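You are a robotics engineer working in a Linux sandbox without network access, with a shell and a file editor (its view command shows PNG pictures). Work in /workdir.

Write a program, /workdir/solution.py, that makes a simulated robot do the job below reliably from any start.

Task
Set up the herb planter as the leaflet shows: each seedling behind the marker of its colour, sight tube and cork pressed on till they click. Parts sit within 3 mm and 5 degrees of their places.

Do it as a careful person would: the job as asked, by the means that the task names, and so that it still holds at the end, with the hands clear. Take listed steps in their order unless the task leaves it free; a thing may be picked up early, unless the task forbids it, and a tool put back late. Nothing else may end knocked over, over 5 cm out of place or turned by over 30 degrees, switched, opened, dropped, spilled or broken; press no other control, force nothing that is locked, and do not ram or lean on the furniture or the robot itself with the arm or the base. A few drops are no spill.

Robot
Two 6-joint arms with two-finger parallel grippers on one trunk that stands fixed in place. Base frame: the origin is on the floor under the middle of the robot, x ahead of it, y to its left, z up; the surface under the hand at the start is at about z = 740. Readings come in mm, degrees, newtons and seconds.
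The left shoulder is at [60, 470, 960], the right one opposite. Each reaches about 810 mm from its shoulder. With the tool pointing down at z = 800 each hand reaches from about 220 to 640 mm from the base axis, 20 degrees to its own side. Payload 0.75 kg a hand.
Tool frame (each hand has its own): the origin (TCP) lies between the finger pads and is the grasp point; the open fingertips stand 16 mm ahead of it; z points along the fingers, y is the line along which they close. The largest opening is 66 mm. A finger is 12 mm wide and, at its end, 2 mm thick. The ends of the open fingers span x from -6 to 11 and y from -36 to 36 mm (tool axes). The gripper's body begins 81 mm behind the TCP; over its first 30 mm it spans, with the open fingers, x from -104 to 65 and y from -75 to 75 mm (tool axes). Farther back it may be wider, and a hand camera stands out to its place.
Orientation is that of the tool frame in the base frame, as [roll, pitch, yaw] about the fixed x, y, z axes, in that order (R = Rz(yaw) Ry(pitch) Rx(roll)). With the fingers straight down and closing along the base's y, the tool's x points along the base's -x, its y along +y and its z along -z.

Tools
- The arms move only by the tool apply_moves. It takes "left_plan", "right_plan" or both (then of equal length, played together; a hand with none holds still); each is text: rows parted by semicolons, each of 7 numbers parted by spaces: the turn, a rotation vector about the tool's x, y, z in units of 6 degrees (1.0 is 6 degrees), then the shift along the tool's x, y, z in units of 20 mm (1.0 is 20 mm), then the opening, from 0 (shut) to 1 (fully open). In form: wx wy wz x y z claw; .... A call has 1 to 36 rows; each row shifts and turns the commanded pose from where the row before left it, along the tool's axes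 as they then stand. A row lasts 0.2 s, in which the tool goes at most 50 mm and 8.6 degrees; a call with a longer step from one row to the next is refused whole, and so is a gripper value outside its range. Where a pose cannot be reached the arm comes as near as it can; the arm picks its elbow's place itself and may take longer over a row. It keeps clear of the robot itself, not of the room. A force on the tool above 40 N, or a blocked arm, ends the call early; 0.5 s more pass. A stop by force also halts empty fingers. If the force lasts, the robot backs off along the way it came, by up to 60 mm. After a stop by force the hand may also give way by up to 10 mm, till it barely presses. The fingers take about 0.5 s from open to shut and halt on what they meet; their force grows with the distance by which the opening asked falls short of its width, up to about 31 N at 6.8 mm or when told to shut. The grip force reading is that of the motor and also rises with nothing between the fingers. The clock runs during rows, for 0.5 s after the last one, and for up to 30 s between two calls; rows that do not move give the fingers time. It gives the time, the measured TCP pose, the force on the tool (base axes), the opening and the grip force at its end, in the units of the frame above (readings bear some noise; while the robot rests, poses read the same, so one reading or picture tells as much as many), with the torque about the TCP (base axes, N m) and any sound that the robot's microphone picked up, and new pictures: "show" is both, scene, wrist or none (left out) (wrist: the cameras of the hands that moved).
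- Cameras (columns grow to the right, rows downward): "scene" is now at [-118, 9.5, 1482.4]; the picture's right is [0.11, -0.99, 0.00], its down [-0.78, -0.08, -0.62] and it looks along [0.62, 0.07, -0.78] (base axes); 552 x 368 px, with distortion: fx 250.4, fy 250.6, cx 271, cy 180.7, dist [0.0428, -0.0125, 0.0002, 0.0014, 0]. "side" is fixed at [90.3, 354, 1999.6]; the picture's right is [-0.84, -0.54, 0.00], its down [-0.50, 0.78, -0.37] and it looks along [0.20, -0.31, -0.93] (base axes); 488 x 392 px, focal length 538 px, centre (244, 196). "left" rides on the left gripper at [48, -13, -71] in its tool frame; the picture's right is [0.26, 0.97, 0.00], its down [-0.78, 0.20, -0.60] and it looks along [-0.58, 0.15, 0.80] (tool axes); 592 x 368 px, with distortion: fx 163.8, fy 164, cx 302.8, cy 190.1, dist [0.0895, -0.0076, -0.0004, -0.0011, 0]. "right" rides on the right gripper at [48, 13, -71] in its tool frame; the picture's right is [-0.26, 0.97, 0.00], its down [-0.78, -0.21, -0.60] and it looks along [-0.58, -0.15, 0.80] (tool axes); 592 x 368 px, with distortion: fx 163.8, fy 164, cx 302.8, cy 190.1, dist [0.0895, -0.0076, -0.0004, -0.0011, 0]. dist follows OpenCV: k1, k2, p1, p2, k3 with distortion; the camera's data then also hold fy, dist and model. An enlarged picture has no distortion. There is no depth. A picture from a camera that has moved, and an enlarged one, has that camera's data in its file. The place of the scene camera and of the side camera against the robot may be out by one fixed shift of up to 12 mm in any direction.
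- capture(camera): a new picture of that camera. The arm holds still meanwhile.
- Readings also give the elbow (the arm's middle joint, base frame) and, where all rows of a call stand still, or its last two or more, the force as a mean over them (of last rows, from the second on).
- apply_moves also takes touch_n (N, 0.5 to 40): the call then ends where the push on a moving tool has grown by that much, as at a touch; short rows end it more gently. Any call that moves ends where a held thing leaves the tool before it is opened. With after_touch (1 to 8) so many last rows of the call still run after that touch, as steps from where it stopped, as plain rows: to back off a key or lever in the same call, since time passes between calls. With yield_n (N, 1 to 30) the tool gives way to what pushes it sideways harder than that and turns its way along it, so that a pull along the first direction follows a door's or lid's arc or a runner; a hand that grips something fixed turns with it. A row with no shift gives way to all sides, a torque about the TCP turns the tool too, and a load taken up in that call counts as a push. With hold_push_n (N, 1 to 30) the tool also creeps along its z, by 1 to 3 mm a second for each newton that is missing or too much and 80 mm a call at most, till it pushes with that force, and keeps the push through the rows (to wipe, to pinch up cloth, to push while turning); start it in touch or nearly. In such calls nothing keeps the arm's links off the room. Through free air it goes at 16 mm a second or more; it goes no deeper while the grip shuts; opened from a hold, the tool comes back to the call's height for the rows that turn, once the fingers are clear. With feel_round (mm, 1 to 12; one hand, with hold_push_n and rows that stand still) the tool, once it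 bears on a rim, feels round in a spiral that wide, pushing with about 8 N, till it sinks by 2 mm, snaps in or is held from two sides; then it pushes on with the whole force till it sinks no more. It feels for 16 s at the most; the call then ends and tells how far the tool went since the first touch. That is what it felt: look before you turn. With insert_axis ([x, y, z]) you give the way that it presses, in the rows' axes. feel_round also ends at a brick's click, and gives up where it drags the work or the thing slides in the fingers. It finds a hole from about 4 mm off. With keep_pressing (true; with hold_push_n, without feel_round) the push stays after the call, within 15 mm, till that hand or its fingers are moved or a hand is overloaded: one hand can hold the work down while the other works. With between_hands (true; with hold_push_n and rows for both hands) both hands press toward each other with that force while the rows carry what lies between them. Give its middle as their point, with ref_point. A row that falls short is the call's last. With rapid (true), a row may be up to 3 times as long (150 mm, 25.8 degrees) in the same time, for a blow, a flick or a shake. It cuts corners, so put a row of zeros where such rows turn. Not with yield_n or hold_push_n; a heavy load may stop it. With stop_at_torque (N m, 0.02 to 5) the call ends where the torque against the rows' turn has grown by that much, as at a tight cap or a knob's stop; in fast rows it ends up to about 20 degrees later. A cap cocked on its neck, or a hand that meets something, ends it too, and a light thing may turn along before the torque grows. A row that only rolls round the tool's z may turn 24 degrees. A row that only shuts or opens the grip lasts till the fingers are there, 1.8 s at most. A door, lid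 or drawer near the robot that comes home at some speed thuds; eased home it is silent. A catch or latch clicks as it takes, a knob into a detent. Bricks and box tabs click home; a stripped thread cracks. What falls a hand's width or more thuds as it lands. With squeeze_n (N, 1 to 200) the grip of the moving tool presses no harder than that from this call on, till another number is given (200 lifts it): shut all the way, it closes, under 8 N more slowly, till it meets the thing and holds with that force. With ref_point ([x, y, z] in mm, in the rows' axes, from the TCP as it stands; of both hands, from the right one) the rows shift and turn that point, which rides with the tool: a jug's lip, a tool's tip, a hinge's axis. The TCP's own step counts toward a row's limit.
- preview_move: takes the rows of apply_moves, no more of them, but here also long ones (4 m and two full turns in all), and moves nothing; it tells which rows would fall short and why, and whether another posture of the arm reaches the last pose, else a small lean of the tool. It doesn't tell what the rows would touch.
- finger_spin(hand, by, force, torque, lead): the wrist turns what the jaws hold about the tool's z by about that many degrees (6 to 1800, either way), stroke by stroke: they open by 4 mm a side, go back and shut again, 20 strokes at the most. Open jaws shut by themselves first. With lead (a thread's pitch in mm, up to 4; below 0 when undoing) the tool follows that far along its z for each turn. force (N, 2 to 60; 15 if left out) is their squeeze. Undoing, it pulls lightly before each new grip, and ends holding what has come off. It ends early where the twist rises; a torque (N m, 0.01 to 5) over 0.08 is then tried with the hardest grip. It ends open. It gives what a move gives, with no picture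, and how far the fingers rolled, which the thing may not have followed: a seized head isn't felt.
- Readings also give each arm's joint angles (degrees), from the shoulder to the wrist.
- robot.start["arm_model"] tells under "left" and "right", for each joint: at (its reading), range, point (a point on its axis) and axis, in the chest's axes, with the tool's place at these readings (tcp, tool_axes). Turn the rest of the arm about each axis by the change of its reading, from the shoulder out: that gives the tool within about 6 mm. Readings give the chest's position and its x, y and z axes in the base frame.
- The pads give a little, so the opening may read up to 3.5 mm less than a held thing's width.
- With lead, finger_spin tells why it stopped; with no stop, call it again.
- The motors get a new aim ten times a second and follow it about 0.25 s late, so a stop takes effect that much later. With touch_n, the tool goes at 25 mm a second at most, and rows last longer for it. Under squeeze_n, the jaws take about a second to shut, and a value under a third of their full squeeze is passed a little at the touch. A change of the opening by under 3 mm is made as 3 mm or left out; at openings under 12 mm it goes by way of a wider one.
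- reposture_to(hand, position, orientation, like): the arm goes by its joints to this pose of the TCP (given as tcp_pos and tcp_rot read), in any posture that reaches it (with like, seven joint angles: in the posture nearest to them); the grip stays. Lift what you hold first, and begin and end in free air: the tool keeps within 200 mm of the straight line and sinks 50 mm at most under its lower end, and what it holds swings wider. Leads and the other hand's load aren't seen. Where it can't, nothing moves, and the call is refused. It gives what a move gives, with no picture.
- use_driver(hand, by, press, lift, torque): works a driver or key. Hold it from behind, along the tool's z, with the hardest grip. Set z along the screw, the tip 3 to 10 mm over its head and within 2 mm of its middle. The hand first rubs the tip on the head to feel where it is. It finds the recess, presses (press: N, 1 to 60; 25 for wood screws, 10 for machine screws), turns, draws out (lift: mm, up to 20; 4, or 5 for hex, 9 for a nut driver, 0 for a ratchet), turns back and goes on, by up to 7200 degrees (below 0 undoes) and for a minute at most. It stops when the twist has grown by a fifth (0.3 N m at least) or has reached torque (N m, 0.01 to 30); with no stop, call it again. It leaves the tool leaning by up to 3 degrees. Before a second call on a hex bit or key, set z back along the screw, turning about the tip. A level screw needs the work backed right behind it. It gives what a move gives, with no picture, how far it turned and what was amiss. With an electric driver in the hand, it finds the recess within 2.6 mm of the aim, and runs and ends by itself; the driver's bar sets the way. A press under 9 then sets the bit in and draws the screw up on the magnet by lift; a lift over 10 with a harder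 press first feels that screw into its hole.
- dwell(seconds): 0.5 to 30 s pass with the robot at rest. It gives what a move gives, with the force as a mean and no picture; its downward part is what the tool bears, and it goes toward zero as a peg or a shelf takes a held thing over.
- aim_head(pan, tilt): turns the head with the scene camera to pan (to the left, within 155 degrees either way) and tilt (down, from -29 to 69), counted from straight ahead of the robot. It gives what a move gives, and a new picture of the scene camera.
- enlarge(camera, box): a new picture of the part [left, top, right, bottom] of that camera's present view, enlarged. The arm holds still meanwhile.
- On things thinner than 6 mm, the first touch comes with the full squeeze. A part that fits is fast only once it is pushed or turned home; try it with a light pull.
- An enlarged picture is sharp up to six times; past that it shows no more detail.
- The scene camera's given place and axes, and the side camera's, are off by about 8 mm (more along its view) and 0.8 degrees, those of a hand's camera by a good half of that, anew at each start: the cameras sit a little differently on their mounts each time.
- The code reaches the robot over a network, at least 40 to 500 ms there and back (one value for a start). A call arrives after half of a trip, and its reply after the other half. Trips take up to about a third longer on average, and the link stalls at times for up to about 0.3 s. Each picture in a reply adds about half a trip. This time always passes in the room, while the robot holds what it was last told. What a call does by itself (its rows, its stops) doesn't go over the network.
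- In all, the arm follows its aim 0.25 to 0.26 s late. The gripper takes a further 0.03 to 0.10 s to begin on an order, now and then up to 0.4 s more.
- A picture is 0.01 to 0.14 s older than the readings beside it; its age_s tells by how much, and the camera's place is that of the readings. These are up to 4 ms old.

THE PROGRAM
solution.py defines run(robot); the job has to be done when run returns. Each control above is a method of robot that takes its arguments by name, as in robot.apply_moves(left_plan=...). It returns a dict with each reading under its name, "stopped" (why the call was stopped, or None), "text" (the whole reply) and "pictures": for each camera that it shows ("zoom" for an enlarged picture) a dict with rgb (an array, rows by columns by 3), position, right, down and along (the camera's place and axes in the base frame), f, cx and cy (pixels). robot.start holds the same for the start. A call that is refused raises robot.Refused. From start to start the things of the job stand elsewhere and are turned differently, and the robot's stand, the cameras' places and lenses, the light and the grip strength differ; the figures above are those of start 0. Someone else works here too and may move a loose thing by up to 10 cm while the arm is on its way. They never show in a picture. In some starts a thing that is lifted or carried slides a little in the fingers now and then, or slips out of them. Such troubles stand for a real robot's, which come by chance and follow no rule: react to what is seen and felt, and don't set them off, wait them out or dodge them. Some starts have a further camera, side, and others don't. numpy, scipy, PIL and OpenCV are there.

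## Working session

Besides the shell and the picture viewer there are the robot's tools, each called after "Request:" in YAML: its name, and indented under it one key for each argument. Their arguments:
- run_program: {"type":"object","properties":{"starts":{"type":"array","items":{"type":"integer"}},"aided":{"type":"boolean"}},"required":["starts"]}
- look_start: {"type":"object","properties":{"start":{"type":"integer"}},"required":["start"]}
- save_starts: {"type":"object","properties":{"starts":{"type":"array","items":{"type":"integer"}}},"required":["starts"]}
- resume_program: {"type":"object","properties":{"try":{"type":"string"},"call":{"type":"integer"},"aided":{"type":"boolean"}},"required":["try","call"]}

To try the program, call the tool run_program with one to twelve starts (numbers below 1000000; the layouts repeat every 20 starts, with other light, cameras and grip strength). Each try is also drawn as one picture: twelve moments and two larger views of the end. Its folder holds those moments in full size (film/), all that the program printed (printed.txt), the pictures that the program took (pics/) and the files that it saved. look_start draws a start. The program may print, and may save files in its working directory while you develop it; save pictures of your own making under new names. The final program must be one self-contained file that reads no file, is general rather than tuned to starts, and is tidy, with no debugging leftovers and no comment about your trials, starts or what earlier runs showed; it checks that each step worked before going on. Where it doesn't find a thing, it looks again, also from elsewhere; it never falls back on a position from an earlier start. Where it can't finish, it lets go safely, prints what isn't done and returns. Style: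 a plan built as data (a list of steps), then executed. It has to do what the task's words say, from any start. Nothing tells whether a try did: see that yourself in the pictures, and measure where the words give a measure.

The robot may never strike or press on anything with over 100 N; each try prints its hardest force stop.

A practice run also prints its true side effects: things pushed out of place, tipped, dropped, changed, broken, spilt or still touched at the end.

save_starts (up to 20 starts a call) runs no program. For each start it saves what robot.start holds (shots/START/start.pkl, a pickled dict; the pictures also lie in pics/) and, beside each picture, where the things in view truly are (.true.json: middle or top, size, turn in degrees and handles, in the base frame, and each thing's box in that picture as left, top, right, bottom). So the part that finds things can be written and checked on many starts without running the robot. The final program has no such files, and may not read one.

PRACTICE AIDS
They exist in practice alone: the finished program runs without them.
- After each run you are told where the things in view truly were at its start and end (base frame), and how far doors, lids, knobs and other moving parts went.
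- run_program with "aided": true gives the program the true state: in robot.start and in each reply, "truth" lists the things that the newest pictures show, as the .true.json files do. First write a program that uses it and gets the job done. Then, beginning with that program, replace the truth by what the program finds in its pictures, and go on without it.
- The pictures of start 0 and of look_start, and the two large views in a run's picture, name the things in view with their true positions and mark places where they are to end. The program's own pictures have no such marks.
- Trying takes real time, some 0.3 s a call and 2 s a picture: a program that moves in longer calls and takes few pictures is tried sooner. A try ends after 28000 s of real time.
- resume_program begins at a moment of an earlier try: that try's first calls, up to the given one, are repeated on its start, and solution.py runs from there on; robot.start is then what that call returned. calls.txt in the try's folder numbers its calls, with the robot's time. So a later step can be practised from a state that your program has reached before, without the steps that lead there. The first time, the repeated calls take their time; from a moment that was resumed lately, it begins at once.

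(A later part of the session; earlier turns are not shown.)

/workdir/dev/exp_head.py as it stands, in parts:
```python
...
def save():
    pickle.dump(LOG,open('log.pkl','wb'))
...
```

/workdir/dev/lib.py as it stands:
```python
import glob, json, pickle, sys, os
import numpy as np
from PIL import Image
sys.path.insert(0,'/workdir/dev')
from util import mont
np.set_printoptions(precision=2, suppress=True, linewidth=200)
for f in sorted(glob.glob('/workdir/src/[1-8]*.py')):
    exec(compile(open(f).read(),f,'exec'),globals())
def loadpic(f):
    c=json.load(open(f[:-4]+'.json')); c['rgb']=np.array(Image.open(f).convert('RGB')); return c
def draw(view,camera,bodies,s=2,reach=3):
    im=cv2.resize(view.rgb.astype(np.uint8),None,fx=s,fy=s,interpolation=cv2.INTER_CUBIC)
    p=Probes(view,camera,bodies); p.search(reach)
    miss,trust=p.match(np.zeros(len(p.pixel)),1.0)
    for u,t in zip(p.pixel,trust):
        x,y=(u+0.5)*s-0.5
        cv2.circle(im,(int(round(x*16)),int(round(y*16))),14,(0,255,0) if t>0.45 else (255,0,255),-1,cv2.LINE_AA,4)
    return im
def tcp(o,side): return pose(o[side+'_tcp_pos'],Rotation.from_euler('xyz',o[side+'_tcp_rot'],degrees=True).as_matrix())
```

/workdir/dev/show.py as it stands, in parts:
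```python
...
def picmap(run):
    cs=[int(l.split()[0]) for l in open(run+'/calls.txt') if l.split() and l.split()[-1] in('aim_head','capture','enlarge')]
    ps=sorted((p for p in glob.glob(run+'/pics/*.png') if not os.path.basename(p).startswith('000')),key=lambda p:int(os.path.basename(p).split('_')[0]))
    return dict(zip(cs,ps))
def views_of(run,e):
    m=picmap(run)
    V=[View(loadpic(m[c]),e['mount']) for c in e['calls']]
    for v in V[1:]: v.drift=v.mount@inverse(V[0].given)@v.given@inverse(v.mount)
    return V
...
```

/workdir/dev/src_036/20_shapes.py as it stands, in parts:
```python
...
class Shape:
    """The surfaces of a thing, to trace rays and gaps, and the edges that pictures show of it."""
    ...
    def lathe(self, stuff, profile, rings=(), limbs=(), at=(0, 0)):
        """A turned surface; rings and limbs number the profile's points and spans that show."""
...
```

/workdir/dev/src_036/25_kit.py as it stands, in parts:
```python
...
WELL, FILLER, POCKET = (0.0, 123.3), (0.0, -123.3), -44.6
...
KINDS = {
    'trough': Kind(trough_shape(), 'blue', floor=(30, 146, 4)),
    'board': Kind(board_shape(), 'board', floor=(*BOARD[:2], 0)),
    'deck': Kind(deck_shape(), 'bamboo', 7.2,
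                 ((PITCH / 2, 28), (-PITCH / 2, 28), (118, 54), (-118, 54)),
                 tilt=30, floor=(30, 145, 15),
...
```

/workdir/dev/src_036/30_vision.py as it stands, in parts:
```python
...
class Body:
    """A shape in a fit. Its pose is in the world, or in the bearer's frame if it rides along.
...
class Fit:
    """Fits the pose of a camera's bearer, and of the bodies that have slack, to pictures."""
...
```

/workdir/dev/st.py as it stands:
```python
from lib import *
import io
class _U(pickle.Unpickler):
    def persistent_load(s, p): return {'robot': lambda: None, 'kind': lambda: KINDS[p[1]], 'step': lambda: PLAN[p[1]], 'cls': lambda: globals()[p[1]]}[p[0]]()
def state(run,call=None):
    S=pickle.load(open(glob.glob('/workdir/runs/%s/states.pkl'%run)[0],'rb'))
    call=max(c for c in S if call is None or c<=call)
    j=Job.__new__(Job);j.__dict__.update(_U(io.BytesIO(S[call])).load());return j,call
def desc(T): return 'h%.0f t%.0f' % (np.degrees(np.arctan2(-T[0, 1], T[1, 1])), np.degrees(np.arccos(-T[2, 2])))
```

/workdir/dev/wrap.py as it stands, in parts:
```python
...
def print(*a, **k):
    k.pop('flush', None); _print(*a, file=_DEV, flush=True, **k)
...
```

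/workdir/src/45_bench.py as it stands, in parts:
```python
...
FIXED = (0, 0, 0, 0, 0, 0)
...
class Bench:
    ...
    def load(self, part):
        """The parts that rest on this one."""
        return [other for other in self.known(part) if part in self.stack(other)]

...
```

Request:
run_program:
  starts: [221,228]
  aided: true

```text
start 221: the program ran to its end; ended at 238 s after 151 calls; force stops 0; side effects: none; picture: runs/037_start221/film.png
truly, at the start (base frame, mm): level float middle [390.0, 195.0, 785.0], turned -90.0 degrees; bamboo deck middle [394.0, -5.0, 763.0], turned -90.0 degrees; slotted plant pot middle [305.0, 190.0, 771.0], turned -90.0 degrees; basil seedling middle [305.0, -123.0, 790.0], turned -90.0 degrees; basil marker middle [530.0, -210.0, 779.0], turned -90.0 degrees; slotted plant pot middle [305.0, 107.0, 771.0], turned -90.0 degrees; chives seedling middle [305.0, -193.0, 797.0], turned -90.0 degrees; chives marker middle [390.0, -210.0, 779.0], turned -90.0 degrees; slotted plant pot middle [305.0, 24.0, 771.0], turned -90.0 degrees; parsley seedling middle [305.0, -53.0, 787.0], turned -90.0 degrees; parsley marker middle [460.0, -210.0, 779.0], turned -90.0 degrees; clear sight tube middle [535.0, 195.0, 774.0], turned -90.0 degrees; cork stopper middle [465.0, 197.0, 765.0], turned -90.0 degrees; potting board middle [430.0, -5.0, 754.0], turned -90.0 degrees; blue planter trough middle [503.0, -5.0, 777.0], turned -90.0 degrees; knurled gland nut middle [402.0, -325.0, 747.0], turned -90.0 degrees
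truly, at the end (base frame, mm): level float middle [510.0, 119.0, 792.0], turned -91.0 degrees; bamboo deck middle [509.0, -4.0, 800.0], turned -90.0 degrees; slotted plant pot middle [305.0, 190.0, 771.0], turned -90.0 degrees; basil seedling middle [305.0, -123.0, 790.0], turned -90.0 degrees; basil marker middle [530.0, -210.0, 779.0], turned -90.0 degrees; slotted plant pot middle [305.0, 107.0, 771.0], turned -90.0 degrees; chives seedling middle [305.0, -193.0, 797.0], turned -90.0 degrees; chives marker middle [390.0, -210.0, 779.0], turned -90.0 degrees; slotted plant pot middle [305.0, 24.0, 771.0], turned -90.0 degrees; parsley seedling middle [305.0, -53.0, 787.0], turned -90.0 degrees; parsley marker middle [460.0, -210.0, 779.0], turned -90.0 degrees; clear sight tube middle [535.0, 195.0, 774.0], turned -90.0 degrees; cork stopper middle [465.0, 197.0, 765.0], turned -90.0 degrees; knurled gland nut middle [333.0, -325.0, 747.0], turned -90.0 degrees; green index cap middle [312.0, -502.0, 747.0], turned -90.0 degrees; knurled gland nut middle [402.0, -325.0, 747.0], turned -90.0 degrees

start 228: the program ran to its end; ended at 398 s after 230 calls; force stops 0; side effects: none; picture: runs/037_start228/film.png
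truly, at the start (base frame, mm): level float middle [440.0, 145.0, 785.0], turned -90.0 degrees; bamboo deck middle [444.0, -55.0, 763.0], turned -90.0 degrees; slotted plant pot middle [355.0, 140.0, 771.0], turned -90.0 degrees; basil seedling middle [355.0, -173.0, 790.0], turned -90.0 degrees; basil marker middle [580.0, -260.0, 779.0], turned -90.0 degrees; slotted plant pot middle [355.0, 57.0, 771.0], turned -90.0 degrees; chives seedling middle [355.0, -243.0, 797.0], turned -90.0 degrees; chives marker middle [440.0, -260.0, 779.0], turned -90.0 degrees; slotted plant pot middle [355.0, -26.0, 771.0], turned -90.0 degrees; parsley seedling middle [355.0, -103.0, 787.0], turned -90.0 degrees; parsley marker middle [510.0, -260.0, 779.0], turned -90.0 degrees; clear sight tube middle [585.0, 145.0, 774.0], turned -90.0 degrees; cork stopper middle [515.0, 147.0, 765.0], turned -90.0 degrees; knurled gland nut middle [383.0, -375.0, 747.0], turned -90.0 degrees; knurled gland nut middle [452.0, -375.0, 747.0], turned -90.0 degrees; potting board middle [480.0, -55.0, 754.0], turned -90.0 degrees
truly, at the end (base frame, mm): level float middle [559.0, 68.0, 792.0], turned -120.0 degrees; bamboo deck middle [560.0, -56.0, 800.0], turned -90.0 degrees; slotted plant pot middle [355.0, 140.0, 771.0], turned -90.0 degrees; basil seedling middle [355.0, -173.0, 790.0], turned -90.0 degrees; basil marker middle [580.0, -260.0, 779.0], turned -90.0 degrees; slotted plant pot middle [355.0, 57.0, 771.0], turned -90.0 degrees; chives seedling middle [355.0, -243.0, 797.0], turned -90.0 degrees; chives marker middle [440.0, -260.0, 779.0], turned -90.0 degrees; slotted plant pot middle [355.0, -26.0, 771.0], turned -90.0 degrees; parsley seedling middle [355.0, -103.0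, 787.0], turned -90.0 degrees; parsley marker middle [510.0, -260.0, 779.0], turned -90.0 degrees; clear sight tube middle [585.0, 145.0, 774.0], turned -90.0 degrees; cork stopper middle [515.0, 147.0, 765.0], turned -90.0 degrees; knurled gland nut middle [383.0, -375.0, 747.0], turned -90.0 degrees; green index cap middle [362.0, -552.0, 747.0], turned -90.0 degrees; knurled gland nut middle [452.0, -375.0, 747.0], turned -90.0 degrees
```

```bash
cd /workdir; N=24 dev/dr '037*'
```

```text
== 037_start221
#77 SLIP deck at [515.4 -6.1 847.2] from [397.5 -6.9 752. ] 
#83 search deck 0.94/2a 0.91/0r 0.67/0r 0.56/0r 
 TILTED bamboo deck [374.0, -11.0, 760.0] -91.0 178
 TILTED bamboo deck [509.0, -4.0, 800.0] -90.0 180
Not done: sight tube, cork, basil pot, chives pot, parsley pot, parsley seedling, basil seedling, chives seedling, basil-m, chives-m, parsley-m
#151 END real 281s cpu 95s
== 037_start228
#72 SLIP deck at [569.2 -44.8 834.1] from [447.6 -49.7 752. ] 
#78 search deck 0.92/2a 0.9/0r 0.66/0r 0.65/79a 
 TILTED bamboo deck [460.0, -57.0, 760.0] -88.0 178
 #157 ['stopped in row 4 (right hand): the held thing left the tool; the commanded pose is now the measured one']
#157 SLIP deck at [571.4 -37. 814.8] from [470.6 -50.1 752. ] ['sink', 'enters', '<genexpr>'] F [-1.3 -1.7 1.5]
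#163 search trough 0.63/0r 0.42/0r 0.42/0r 0.39/0r 
#163 search deck 0.89/7a 0.61/0r 0.52/0r 0.51/7a 
 TILTED level float [560.0, 63.0, 793.0] -120.0 11
 TILTED bamboo deck [556.0, -55.0, 817.0] -88.0 173
 MAPPED deck [559.9 -49.5 825.2] lean 7 toward -83 
#163 FETCH deck [559.7 -48.2 813.7] lean 7 right h2 t25
#163 GRASP right h2 t25 pad [ 0. -35. 14.6] width 28.0
 TILTED bamboo deck [560.0, -56.0, 800.0] -90.0 180
Not done: sight tube, cork, basil pot, chives pot, parsley pot, parsley seedling, basil seedling, chives seedling, basil-m, chives-m, parsley-m
#230 END real 495s cpu 161s
```

```bash
cd /workdir/dev; cat > t74.py <<'P'
from st import *
from show import picmap,views_of
collar=Shape().lathe('bamboo', [(8.4, 15), (8.4, 21), (7.5, 23), (5.6, 23), (5.6, 15)], (0,1, 3),(0,),at=WELL)
collar2=Shape().lathe('bamboo', [(8.4, 15), (8.4, 21), (7.5, 23), (5.6, 23), (5.6, 15)], (1, 3),at=WELL)
for run in sorted(glob.glob('/workdir/runs/037*')+glob.glob('/workdir/runs/035_start231')+glob.glob('/workdir/runs/036*')):
    L=pickle.load(open(run+'/log.pkl','rb')); out=''
    E=[e for e in L if e['tag'] is None and len(e['calls'])==2 and any(b['name']=='deck' for b in e['bodies'])]
    for e in E[1:6:2]:
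        V=views_of(run,e); d=[b for b in e['bodies'] if b['name']=='deck'][0]
        t=[t for t in e['truth'] if 'deck' in t['name']][0]
        bs=[Body(KINDS[b['name']].shape,b['pose'],used=False) for b in e['bodies']]
        cs=[Body(collar,d['pose']),Body(collar2,d['pose'])]
        Fit(e['out'][0],FIXED,bs+cs).run(V[:1],(2,))
        out+=' | t%d %.2f %d/%.2f %d/%.2f'%(t['tilt'],d['support'],cs[0].seen,cs[0].support,cs[1].seen,cs[1].support)
    print(run[-12:],out)
P
python3 t74.py; python3 - <<'P'
import sys; sys.argv=['']
from show import *
ims=[]
for r,c in (('037_start221',82),('036_start266',78)):
    m=picmap('/workdir/runs/'+r); ims.append(np.array(Image.open(m[c]).convert('RGB')))
Image.fromarray(np.hstack([i[:368] for i in ims])).save('o.png')
P
```

```text
035_start231  | t178 0.91 24/0.24 14/0.28 | t178 0.90 24/0.23 14/0.28 | t178 0.90 24/0.16 14/0.28
036_start241  | t0 0.99 0/0.00 0/0.00
036_start243  | t0 0.98 0/0.00 0/0.00 | t0 1.00 0/0.00 0/0.00 | t0 1.00 0/0.00 0/0.00
036_start246  | t0 0.99 0/0.00 0/0.00 | t0 0.96 0/0.00 0/0.00
036_start248  | t0 0.99 0/0.00 0/0.00 | t0 1.00 0/0.00 0/0.00
036_start250  | t0 1.00 0/0.00 0/0.00
036_start252  | t0 1.00 0/0.00 0/0.00
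036_start254  | t0 0.99 0/0.00 0/0.00 | t0 0.99 0/0.00 0/0.00
036_start257  | t0 0.99 0/0.00 0/0.00
036_start259  | t0 0.99 0/0.00 0/0.00 | t0 1.00 0/0.00 0/0.00 | t0 0.99 0/0.00 0/0.00
036_start266  | t0 0.98 26/0.89 16/0.81 | t0 0.98 0/0.00 0/0.00
036_start268  | t0 0.99 0/0.00 0/0.00 | t0 1.00 0/0.00 0/0.00
036_start270  | t0 1.00 0/0.00 0/0.00
037_start221  | t178 0.94 22/0.28 12/0.42 | t180 0.94 22/0.33 13/0.46 | t180 0.95 22/0.33 13/0.46
037_start228  | t178 0.91 24/0.33 14/0.47 | t180 0.91 27/0.24 16/0.19 | t180 0.91 27/0.18 16/0.30
```

View /workdir/dev/o.png

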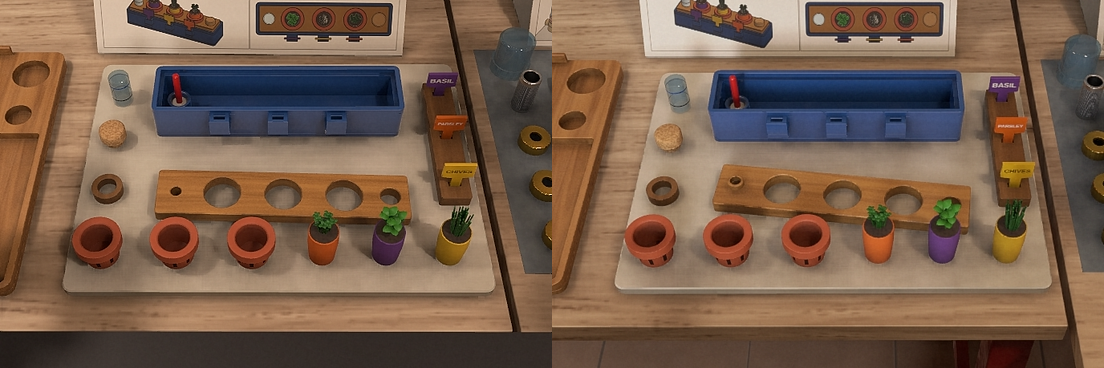

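```bash
cd /workdir && ls && ls src dev && wc -l src/*.py && cat dev/build.sh && cat dev/opt.json
```

```text
dev
pics
runs
shots
solution.py
src
start0
dev:
D.pkl
ba.py
build.sh
dr
e1.py
e2.py
ed.py
exp1.py
exp2.py
exp3.py
exp4.py
exp5.py
exp6.py
exp_head.py
fin.py
finger.pkl
jl.py
lg
lib.py
model0.py
o.png
o1.png
opt.json
pecks.py
plot.py
poses.pkl
seat.py
show.py
src_021
src_023
src_026
src_029
src_030
src_032
src_034
src_036
st.py
sv.py
t1.py
t10.py
t11.py
t12.py
t13.py
t14.py
t15.py
t16.py
t17.py
t2.py
t20.py
t21.py
t22.py
t23.py
t24.py
t25.py
t26.py
t3.py
t30.py
t31.py
t32.py
t33.py
t34.py
t35.py
t36.py
t37.py
t38.py
t4.py
t40.py
t41.py
t42.py
t43.py
t44.py
t45.py
t5.py
t50.py
t51.py
t52.py
t53.py
t6.py
t60.py
t61.py
t62.py
t63.py
t64.py
t65.py
t66.py
t67.py
t7.py
t70.py
t71.py
t72.py
t73.py
t74.py
t8.py
t9.py
tr
unused.py
util.py
wrap.py

src:
10_base.py
20_shapes.py
25_kit.py
30_vision.py
40_chain.py
45_bench.py
50_hand.py
55_reach.py
60_job.py
    93 src/10_base.py
   166 src/20_shapes.py
   176 src/25_kit.py
   420 src/30_vision.py
    62 src/40_chain.py
   307 src/45_bench.py
   283 src/50_hand.py
   287 src/55_reach.py
   401 src/60_job.py
  2195 total
#!/bin/bash
cd /workdir
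python3 - "$@" <<'P'
import glob,sys
s='\n\n\n'.join(open(f).read().strip('\n') for f in sorted(glob.glob('src/*.py')))+'\n'
if 'final' not in sys.argv: s+=open('dev/wrap.py').read()
open('solution.py','w').write(s);compile(s,'s','exec');print(len(s.split('\n')),'lines')
P
{"drops":1,"pool":[1],"steps":[0,1],"row0":4,"rows":8,"seed":2}
```

```bash
cd /workdir && cat src/10_base.py src/20_shapes.py src/25_kit.py
```

```text
"""Sets up the herb planter: float, deck, sight tube, cork, pots, seedlings and markers.

The head camera maps the kit by fitting models of the parts to the edges in its pictures. Each
hand is then steered by its own camera, which sees the held part and its place at once.
Lengths are in mm, angles in degrees unless a name says otherwise, poses are 4 x 4 matrices.
"""
from copy import copy
from dataclasses import dataclass, replace
from itertools import chain, product
from operator import itemgetter

import cv2
import numpy as np
from scipy.spatial import ConvexHull
from scipy.spatial.transform import Rotation

UP = np.array([0.0, 0.0, 1.0])
FIRST = itemgetter(0)


class Trouble(Exception):
    """A step did not go as planned."""


# ---------------------------------------------------------------------------------- poses

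def turn(vector):
    """The rotation matrix of a rotation vector."""
    return cv2.Rodrigues(np.radians(np.asarray(vector, float)))[0]


def turn_of(matrix):
    """The rotation vector of a rotation matrix."""
    return np.degrees(Rotation.from_matrix(matrix).as_rotvec())


def pose(place=(0, 0, 0), axes=None):
    out = np.eye(4)
    out[:3, 3] = place
    if axes is not None:
        out[:3, :3] = axes
    return out


def upright(place, yaw=0.0):
    return pose(place, turn([0, 0, yaw]))


def inverse(frame):
    return np.linalg.inv(frame)


def carry(frame, points):
    return np.asarray(points, float) @ frame[:3, :3].T + frame[:3, 3]


def nudged(frame, step):
    """The frame shifted by step[:3] and turned about its own origin by step[3:], in outer axes."""
    return pose(frame[:3, 3] + step[:3], turn(step[3:]) @ frame[:3, :3])


def step_between(start, end):
    return np.r_[end[:3, 3] - start[:3, 3], turn_of(end[:3, :3] @ start[:3, :3].T)]


def raised(frame, height):
    return pose(frame[:3, 3] + height * UP, frame[:3, :3])


def yaw_of(frame):
    return np.degrees(np.arctan2(frame[1, 0] - frame[0, 1], frame[0, 0] + frame[1, 1]))


def lean_of(frame):
    return np.degrees(np.arccos(np.clip(frame[2, 2], -1, 1)))


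def tumbled(frame):
    return lean_of(frame) > 0.1


def fallen(frame):
    return lean_of(frame) > 30


def norm(vector):
    return float(np.linalg.norm(vector))


def unit(vectors):
    return vectors / np.maximum(np.linalg.norm(vectors, axis=-1, keepdims=True), 1e-9)


# ---------------------------------------------------------------------------------- shapes

COLOURS = {
    'board': (205, 180, 155), 'blue': (52, 78, 128), 'bamboo': (196, 128, 64),
    'clay': (200, 86, 58), 'walnut': (135, 84, 50), 'cork': (205, 148, 92),
    'red': (225, 48, 40), 'white': (225, 200, 185), 'glass': (150, 150, 148),
    'purple': (100, 44, 105), 'yellow': (200, 148, 30), 'orange': (205, 80, 26),
    'soil': (84, 60, 48), 'ink': (40, 38, 34),
    'table': (205, 160, 122), 'unknown': (128, 128, 128),
}
STUFF = {name: index for index, name in enumerate(COLOURS)}


def tones(rgb):
    """Logarithmic colour, in which light and colour cast are mere offsets."""
    return np.log(np.asarray(rgb, np.float32) + 12.0)


def tint(tone):
    return tone - tone.mean(axis=-1, keepdims=True)


TONES = tones(list(COLOURS.values()))
GLOSS = np.array([name in ('blue', 'purple', 'yellow', 'orange', 'red') for name in COLOURS])


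class Shape:
    """The surfaces of a thing, to trace rays and gaps, and the edges that pictures show of it."""

    def __init__(self):
        self.bands, self.blocks, self.limbs, self.curves = [], [], [], []
        self.corners = np.zeros((0, 3))

    def lathe(self, stuff, profile, rings=(), limbs=(), at=(0, 0)):
        """A turned surface; rings and limbs number the profile's points and spans that show."""
        for index, ((r0, z0), (r1, z1)) in enumerate(zip(profile, profile[1:])):
            self.bands.append((*at, r0, z0, r1, z1, STUFF[stuff]))
            if index in limbs:
                self.limbs.append((*at, r0, z0, r1, z1))
        for index in rings:
            self.ring(*profile[index], at)
        radius, heights = max(r for r, _ in profile), [z for _, z in profile]
        self._extend([at[0] - radius, at[1] - radius, min(heights)],
                     [at[0] + radius, at[1] + radius, max(heights)])
        return self

    def hull(self, stuff, points, holes=()):
        """A convex solid, with upright holes (x, y, radius) through it."""
        planes = np.unique(np.round(ConvexHull(points).equations, 6), axis=0)
        self.blocks.append((planes, STUFF[stuff], holes))
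        self._extend(*points)
        return self

    def box(self, stuff, xs, ys, zs, holes=()):
        return self.hull(stuff, [(x, y, z) for x in xs for y in ys for z in zs], holes)

    def ring(self, radius, height, at=(0, 0)):
        angle = np.linspace(0, 2 * np.pi, max(24, int(radius * 8)), endpoint=False)
        cos, sin = np.cos(angle), np.sin(angle)
        self.curves.append((np.c_[at[0] + radius * cos, at[1] + radius * sin, 0 * cos + height],
                            np.c_[-sin, cos, 0 * cos]))
        return self

    def line(self, start, end, trim=0.7):
        self.curves.append(self._line(start, end, trim))
        return self

    def frame(self, xs, ys, height, trim=0.7):
        """The four edges of a level rectangle."""
        for x in xs:
            self.line((x, ys[0], height), (x, ys[1], height), trim)
        for y in ys:
            self.line((xs[0], y, height), (xs[1], y, height), trim)
        return self

    @staticmethod
    def _line(start, end, trim):
        start, end = np.array(start, float), np.array(end, float)
        length, way = norm(end - start), unit(end - start)
        run = np.linspace(trim, length - trim, max(3, int(length / 0.8)))
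        return start + run[:, None] * way, np.tile(way, (len(run), 1))

    def _extend(self, *points):
        self.corners = np.vstack([self.corners, points])
        self.low, self.high = self.corners.min(axis=0), self.corners.max(axis=0)
        self.middle = (self.low + self.high) / 2

    def edges(self, eye):
        """Points and tangents of each edge, with the outlines of round faces as seen from eye."""
        curves = list(self.curves)
        for x, y, r0, z0, r1, z1 in self.limbs:
            reach = max(np.hypot(eye[0] - x, eye[1] - y), 1e-6)
            cos = (r0 + (r1 - r0) * (eye[2] - z0) / (z1 - z0)) / reach
            for sign in (1, -1) if abs(cos) < 0.97 else ():
                angle = np.arctan2(eye[1] - y, eye[0] - x) + sign * np.arccos(cos)
                curves.append(self._line(*[(x + r * np.cos(angle), y + r * np.sin(angle), z)
                                           for r, z in ((r0, z0), (r1, z1))], 0.7))
        return curves

    def cloud(self, stride=8):
        """Some points of the shape's edges."""
        return np.vstack([points[::stride] for points, _ in self.curves])

    def resting(self, axes):
        """The pose in which the shape, turned to these axes, lies on the level round the origin."""
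        foot = (self.cloud() @ axes[2]).min() if axes[2, 2] < 0.99 else 0
        return pose((*-axes[:2] @ self.middle, -foot), axes)

    def pitched(self, pitch, yaw=0.0):
        return self.resting(turn(yaw * UP) @ turn([0, pitch, 0]))

    def clearance(self, points):
        """A lower bound of each point's distance from the shape, with its hollows filled."""
        gaps = [(points @ planes[:, :3].T + planes[:, 3]).max(axis=1)
                for planes, _, _ in self.blocks]
        for x, y, r0, z0, r1, z1, _ in self.bands:
            gaps.append(np.maximum(np.hypot(points[:, 0] - x, points[:, 1] - y) - max(r0, r1),
                                   np.abs(points[:, 2] - (z0 + z1) / 2) - abs(z1 - z0) / 2))
        return np.min(gaps, axis=0)

    def trace(self, eye, rays):
        """For each unit ray from eye: the distance to the first surface, its stuff and normal."""
        depth, stuff = np.full(len(rays), np.inf), np.full(len(rays), -1)
        normal = np.zeros((len(rays), 3))
        rays = np.where(np.abs(rays) < 1e-9, 1e-9, rays)
        ends = np.stack([(self.low - 0.1 - eye) / rays, (self.high + 0.1 - eye) / rays])
        near = np.flatnonzero(ends.max(axis=0).min(axis=1) > ends.min(axis=0).max(axis=1).clip(0))
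        if not len(near):
            return depth, stuff, normal
        rays = rays[near]

        def hit(t, valid, kind, facing):
            valid = valid & (t > 0) & (t < depth[near])
            depth[near[valid]], stuff[near[valid]] = t[valid], kind
            normal[near[valid]] = np.broadcast_to(facing, rays.shape)[valid]

        for x, y, r0, z0, r1, z1, kind in self.bands:
            flat = eye[:2] - (x, y)
            if z0 == z1:
                t = (z0 - eye[2]) / rays[:, 2]
                radius = np.linalg.norm(flat + t[:, None] * rays[:, :2], axis=1)
                hit(t, (radius - r0) * (radius - r1) <= 0, kind, UP)
                continue
            slope = (r1 - r0) / (z1 - z0)
            r_eye, r_ray = r0 + slope * (eye[2] - z0), slope * rays[:, 2]
            a = (rays[:, :2] ** 2).sum(axis=1) - r_ray ** 2 + 1e-12
            b = rays[:, :2] @ flat - r_eye * r_ray
            square = b * b - a * (flat @ flat - r_eye ** 2)
            for sign in (1, -1):
                t = (sign * np.sqrt(square.clip(0)) - b) / a
                z = eye[2] + t * rays[:, 2]
                out = np.c_[unit(flat + t[:, None] * rays[:, :2]), 0 * t - slope]
                hit(t, (square > 0) & ((z - z0) * (z - z1) <= 0), kind, unit(out))
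        for planes, kind, holes in self.blocks:
            slant = rays @ planes[:, :3].T + 1e-12
            t = -(planes[:, :3] @ eye + planes[:, 3]) / slant
            entries = np.where(slant < 0, t, -np.inf)
            entry = entries.max(axis=1)
            valid = entry < np.where(slant > 0, t, np.inf).min(axis=1)
            for x, y, radius in holes:
                valid &= np.linalg.norm(eye[:2] + entry[:, None] * rays[:, :2] - (x, y),
                                        axis=1) > radius
            hit(entry, valid, kind, planes[entries.argmax(axis=1), :3])
        return depth, stuff, normal


# ---------------------------------------------------------------------------------- the kit

TABLE = 740.0
BOARD = np.array([170.0, 235.0, 12.0])
PITCH = 70.0
WELL, FILLER, POCKET = (0.0, 123.3), (0.0, -123.3), -44.6
HERBS = {'basil': ('purple', 77), 'chives': ('yellow', 90), 'parsley': ('orange', 70)}


def board_shape():
    """The potting board, with the rack for the markers and the stand for the float."""
    xs, ys, rack = (-BOARD[0], BOARD[0]), (-BOARD[1], BOARD[1]), ((-60, 120), (-223, -187.3))
    shape = Shape().box('board', xs, ys, (-BOARD[2], 0)).frame(xs, ys, 0, 12)
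    shape.box('walnut', *rack, (0, 16)).frame(*rack, 16, 4).frame(*rack, 0, 4)
    return shape.lathe('walnut', [(17.8, 0), (17.8, 12.3), (11.3, 12.3), (11.3, 0)], (0, 1, 2),
                       at=(-40, 200))


def trough_shape():
    shape = Shape().box('blue', (-31, 31), (-146, 146), (0, 4))
    for sign in (1, -1):
        shape.box('blue', (sign * 30.7, sign * 36.8), (-150, 150), (0, 51))
        shape.box('blue', (-35, 35), (sign * 146.3, sign * 152.3), (0, 51))
        shape.box('blue', (sign * 26.5, sign * 30.7), (-146.3, 146.3), (0, 44))
        shape.box('blue', (-31, 31), (sign * 141.3, sign * 146.3), (0, 44))
    for height in (0, 51):
        shape.frame((-36.8, 36.8), (-152.3, 152.3), height, 8)
    shape.frame((-30.7, 30.7), (-146.3, 146.3), 51).frame((-26.5, 26.5), (-141.3, 141.3), 44)
    shape.lathe('blue', [(14.7, 4), (14.7, 30.3), (11.8, 30.3), (11.8, 4)], (1, 2), at=WELL)
    rims = [((-50.9, -36.8), 11.8, 22), ((-50.9, -36.8), 11.8, 46), ((-47.5, -41.7), 7, 46),
            ((-47.5, -41.7), 7, 22)]
    for y in (PITCH, 0, -PITCH):
        corners = np.array([[(xs[end], y + sign * half, z) for xs, half, z in rims]
                            for end, sign in ((0, -1), (0, 1), (1, 1), (1, -1), (0, -1))])
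        for start, end, shown in zip(corners, corners[1:], ((0, 1, 2), (1, 2), (2,), (1, 2))):
            shape.hull('blue', [*start, *end])
            for rim in shown:
                shape.line(start[rim], end[rim])
    return shape


def deck_shape():
    holes = [(0, y, 21.6) for y in (PITCH, 0, -PITCH)] + [(*FILLER, 11.75)]
    shape = Shape().box('bamboo', (-30, 30), (-145, 145), (0, 15), holes)
    for height in (0, 15):
        shape.frame((-30, 30), (-145, 145), height, 4)
    for x, y, radius in holes:
        shape.lathe('bamboo', [(radius, 0), (radius, 15)], (0, 1), at=(x, y))
    return shape.lathe('bamboo', [(8.4, 15), (8.4, 21), (7.5, 23), (5.6, 23), (5.6, 0)], (1, 3),
                       at=WELL)


def float_shape():
    shape = Shape().lathe('white', [(0, 0), (10, 0), (10, 17), (3.8, 20)], (2,), (1,))
    return shape.lathe('red', [(3.8, 20), (3.8, 63), (2.5, 65.3), (0, 66)], (0,), (0,))


def tube_shape():
    shape = Shape().lathe('glass', [(12.85, 0.4), (12.85, 43.8), (11, 45), (0, 45)], (0, 1), (0,))
    for stuff, height in (('ink', 12.1), ('blue', 34.1)):
        shape.lathe(stuff, [(12.95, height), (12.95, height + 1.2)], (0, 1))
    return shape


def cork_shape():
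    return Shape().lathe('cork', [(0, 0), (10.7, 0.3), (11.7, 11.8), (16, 11.8), (16, 24),
                                  (15, 25.5), (0, 26)], (1, 3, 5), (1, 3))


def pot_shape():
    return Shape().lathe('clay', [(0, 0), (18.2, 0.3), (21, 26.3), (26, 26.3), (26, 38),
                                  (17.2, 37.6), (15, 4), (0, 4)], (1, 3, 4, 5), (1, 3))


def seedling_shape(colour, height):
    shape = Shape().lathe(colour, [(0, 0), (14.3, 0.5), (16.1, 20), (16.8, 49), (15.3, 50)],
                          (1, 4), (1, 2))
    shape.lathe('soil', [(15.3, 50), (0, 50)])
    return shape.lathe('unknown', [(6, 50), (16, 65), (16, height), (0, height)])


def marker_shape(colour):
    half, shape = [(4.5, 0), (6, 3), (6, 30), (18, 32), (18, 54)], Shape()
    for piece in (half[:3], half[2:]):
        shape.hull(colour, [(x, sign * y, z)
                            for x in (-2, 2) for sign in (1, -1) for y, z in piece])
    outline = half + [(-y, z) for y, z in half[::-1]] + half[:1]
    for x, (start, end) in product((-2, 2), zip(outline, outline[1:])):
        shape.line((x, *start), (x, *end))
    return shape


@dataclass(eq=False)
class Kind:
    """A sort of part and how to hold it.

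    The fingertips reach down to the height low, and lean by tilt at the most. Each of the holds is
    (y, width): where along the part they close and how wide it is there. A part that is not round
    may be gripped awry by the headings. falls are the pitches at which it may lie when it has been
    dropped. floor is the half size and the height of a face on which other parts may land. sockets
    are places on the board that keep it upright. Each of the props is (place, pitches, favour): a
    way in which it may come to rest on the trough, and how much that counts in a search.
    """
    shape: Shape
    colour: str
    low: float = 0.0
    holds: tuple = ()
    squeeze: float = 200.0
    tilt: int = 45
    round: bool = False
    headings: tuple = (0,)
    falls: tuple = ()
    floor: tuple = None
    sockets: tuple = ()
    props: tuple = ()

    @property
    def stands(self):
        return self.round or not self.sockets


KINDS = {
    'trough': Kind(trough_shape(), 'blue', floor=(30, 146, 4)),
    'board': Kind(board_shape(), 'board', floor=(*BOARD[:2], 0)),
    'deck': Kind(deck_shape(), 'bamboo', 7.2,
                 ((PITCH / 2, 28), (-PITCH / 2, 28), (118, 54), (-118, 54)),
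                 tilt=30, floor=(30, 145, 15),
                 props=(((-10, 0, 52), (-8, 0, 8), 0.1), ((-75, 0, 0), range(-90, -19, 14), -0.1))),
    'pot': Kind(pot_shape(), 'clay', 28.2, ((0, 52),), 14, round=True, falls=(73, 180)),
    **{f'{herb} seedling': Kind(seedling_shape(colour, height), colour, 37.2, ((0, 33),), 14,
                                round=True, falls=(87,))
       for herb, (colour, height) in HERBS.items()},
    **{f'{herb} marker': Kind(marker_shape(colour), colour, 35, ((0, 36),), tilt=70,
                              headings=(-15, -10, -5, 0, 5, 10, 15), falls=(90,),
                              sockets=((-40, -205), (30, -205), (100, -205)))
       for herb, (colour, _) in HERBS.items()},
    'float': Kind(float_shape(), 'red', 49, ((0, 7),), 14, round=True, falls=(90,),
                  sockets=((-40, 200),)),
    'tube': Kind(tube_shape(), 'glass', 21, ((0, 26),), round=True, falls=(90, 180)),
    'cork': Kind(cork_shape(), 'cork', 15.4, ((0, 32),), round=True, falls=(90, 180)),
}


@dataclass(eq=False)
class Step:
    """One step of the leaflet: a part of this kind goes to the place at, in the frame of base.

    clear is the height over that seat at which the part is free of the base. Each of the gates is
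    (height, depth, slant): there the part meets an opening, and it is in once it has sunk by that
    depth. A long part is slanted, so that its end (that far from its middle) goes in first. sights
    are points of the base to look at, where the part hides its place.
    """
    name: str
    kind: str
    base: str
    at: tuple
    clear: float
    gates: tuple = ()
    end: float = 0.0
    sights: tuple = ()
    clicks: bool = False


ROW = (('basil', PITCH), ('chives', 0.0), ('parsley', -PITCH))
PLAN = [
    Step('float', 'float', 'trough', (*WELL, 7), 44, ((23.5, 6, 0),)),
    Step('deck', 'deck', 'trough', (0, 0, 44), 30, ((29, 6, 0), (7, 4.5, 2)), end=145,
         sights=((-40, PITCH, 50), (-40, -PITCH, 50))),
    Step('sight tube', 'tube', 'deck', (*WELL, 16.5), 14, ((6.5, 4, 0),), clicks=True),
    Step('cork', 'cork', 'deck', (*FILLER, 4), 11, ((11, 5, 0),), clicks=True),
    *[Step(f'{herb} pot', 'pot', 'deck', (0, y, -10.3), 26, ((25.5, 6, 0),)) for herb, y in ROW],
    *[Step(f'{herb} seedling', f'{herb} seedling', f'{herb} pot', (0, 0, 4.5), 34, ((33, 6, 0),))
      for herb, _ in sorted(ROW, key=lambda entry: HERBS[entry[0]][1])],
    *[Step(f'{herb} marker', f'{herb} marker', 'trough', (POCKET, y, 28), 18, ((18, 8, 0),))
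      for herb, y in ROW],
]
```

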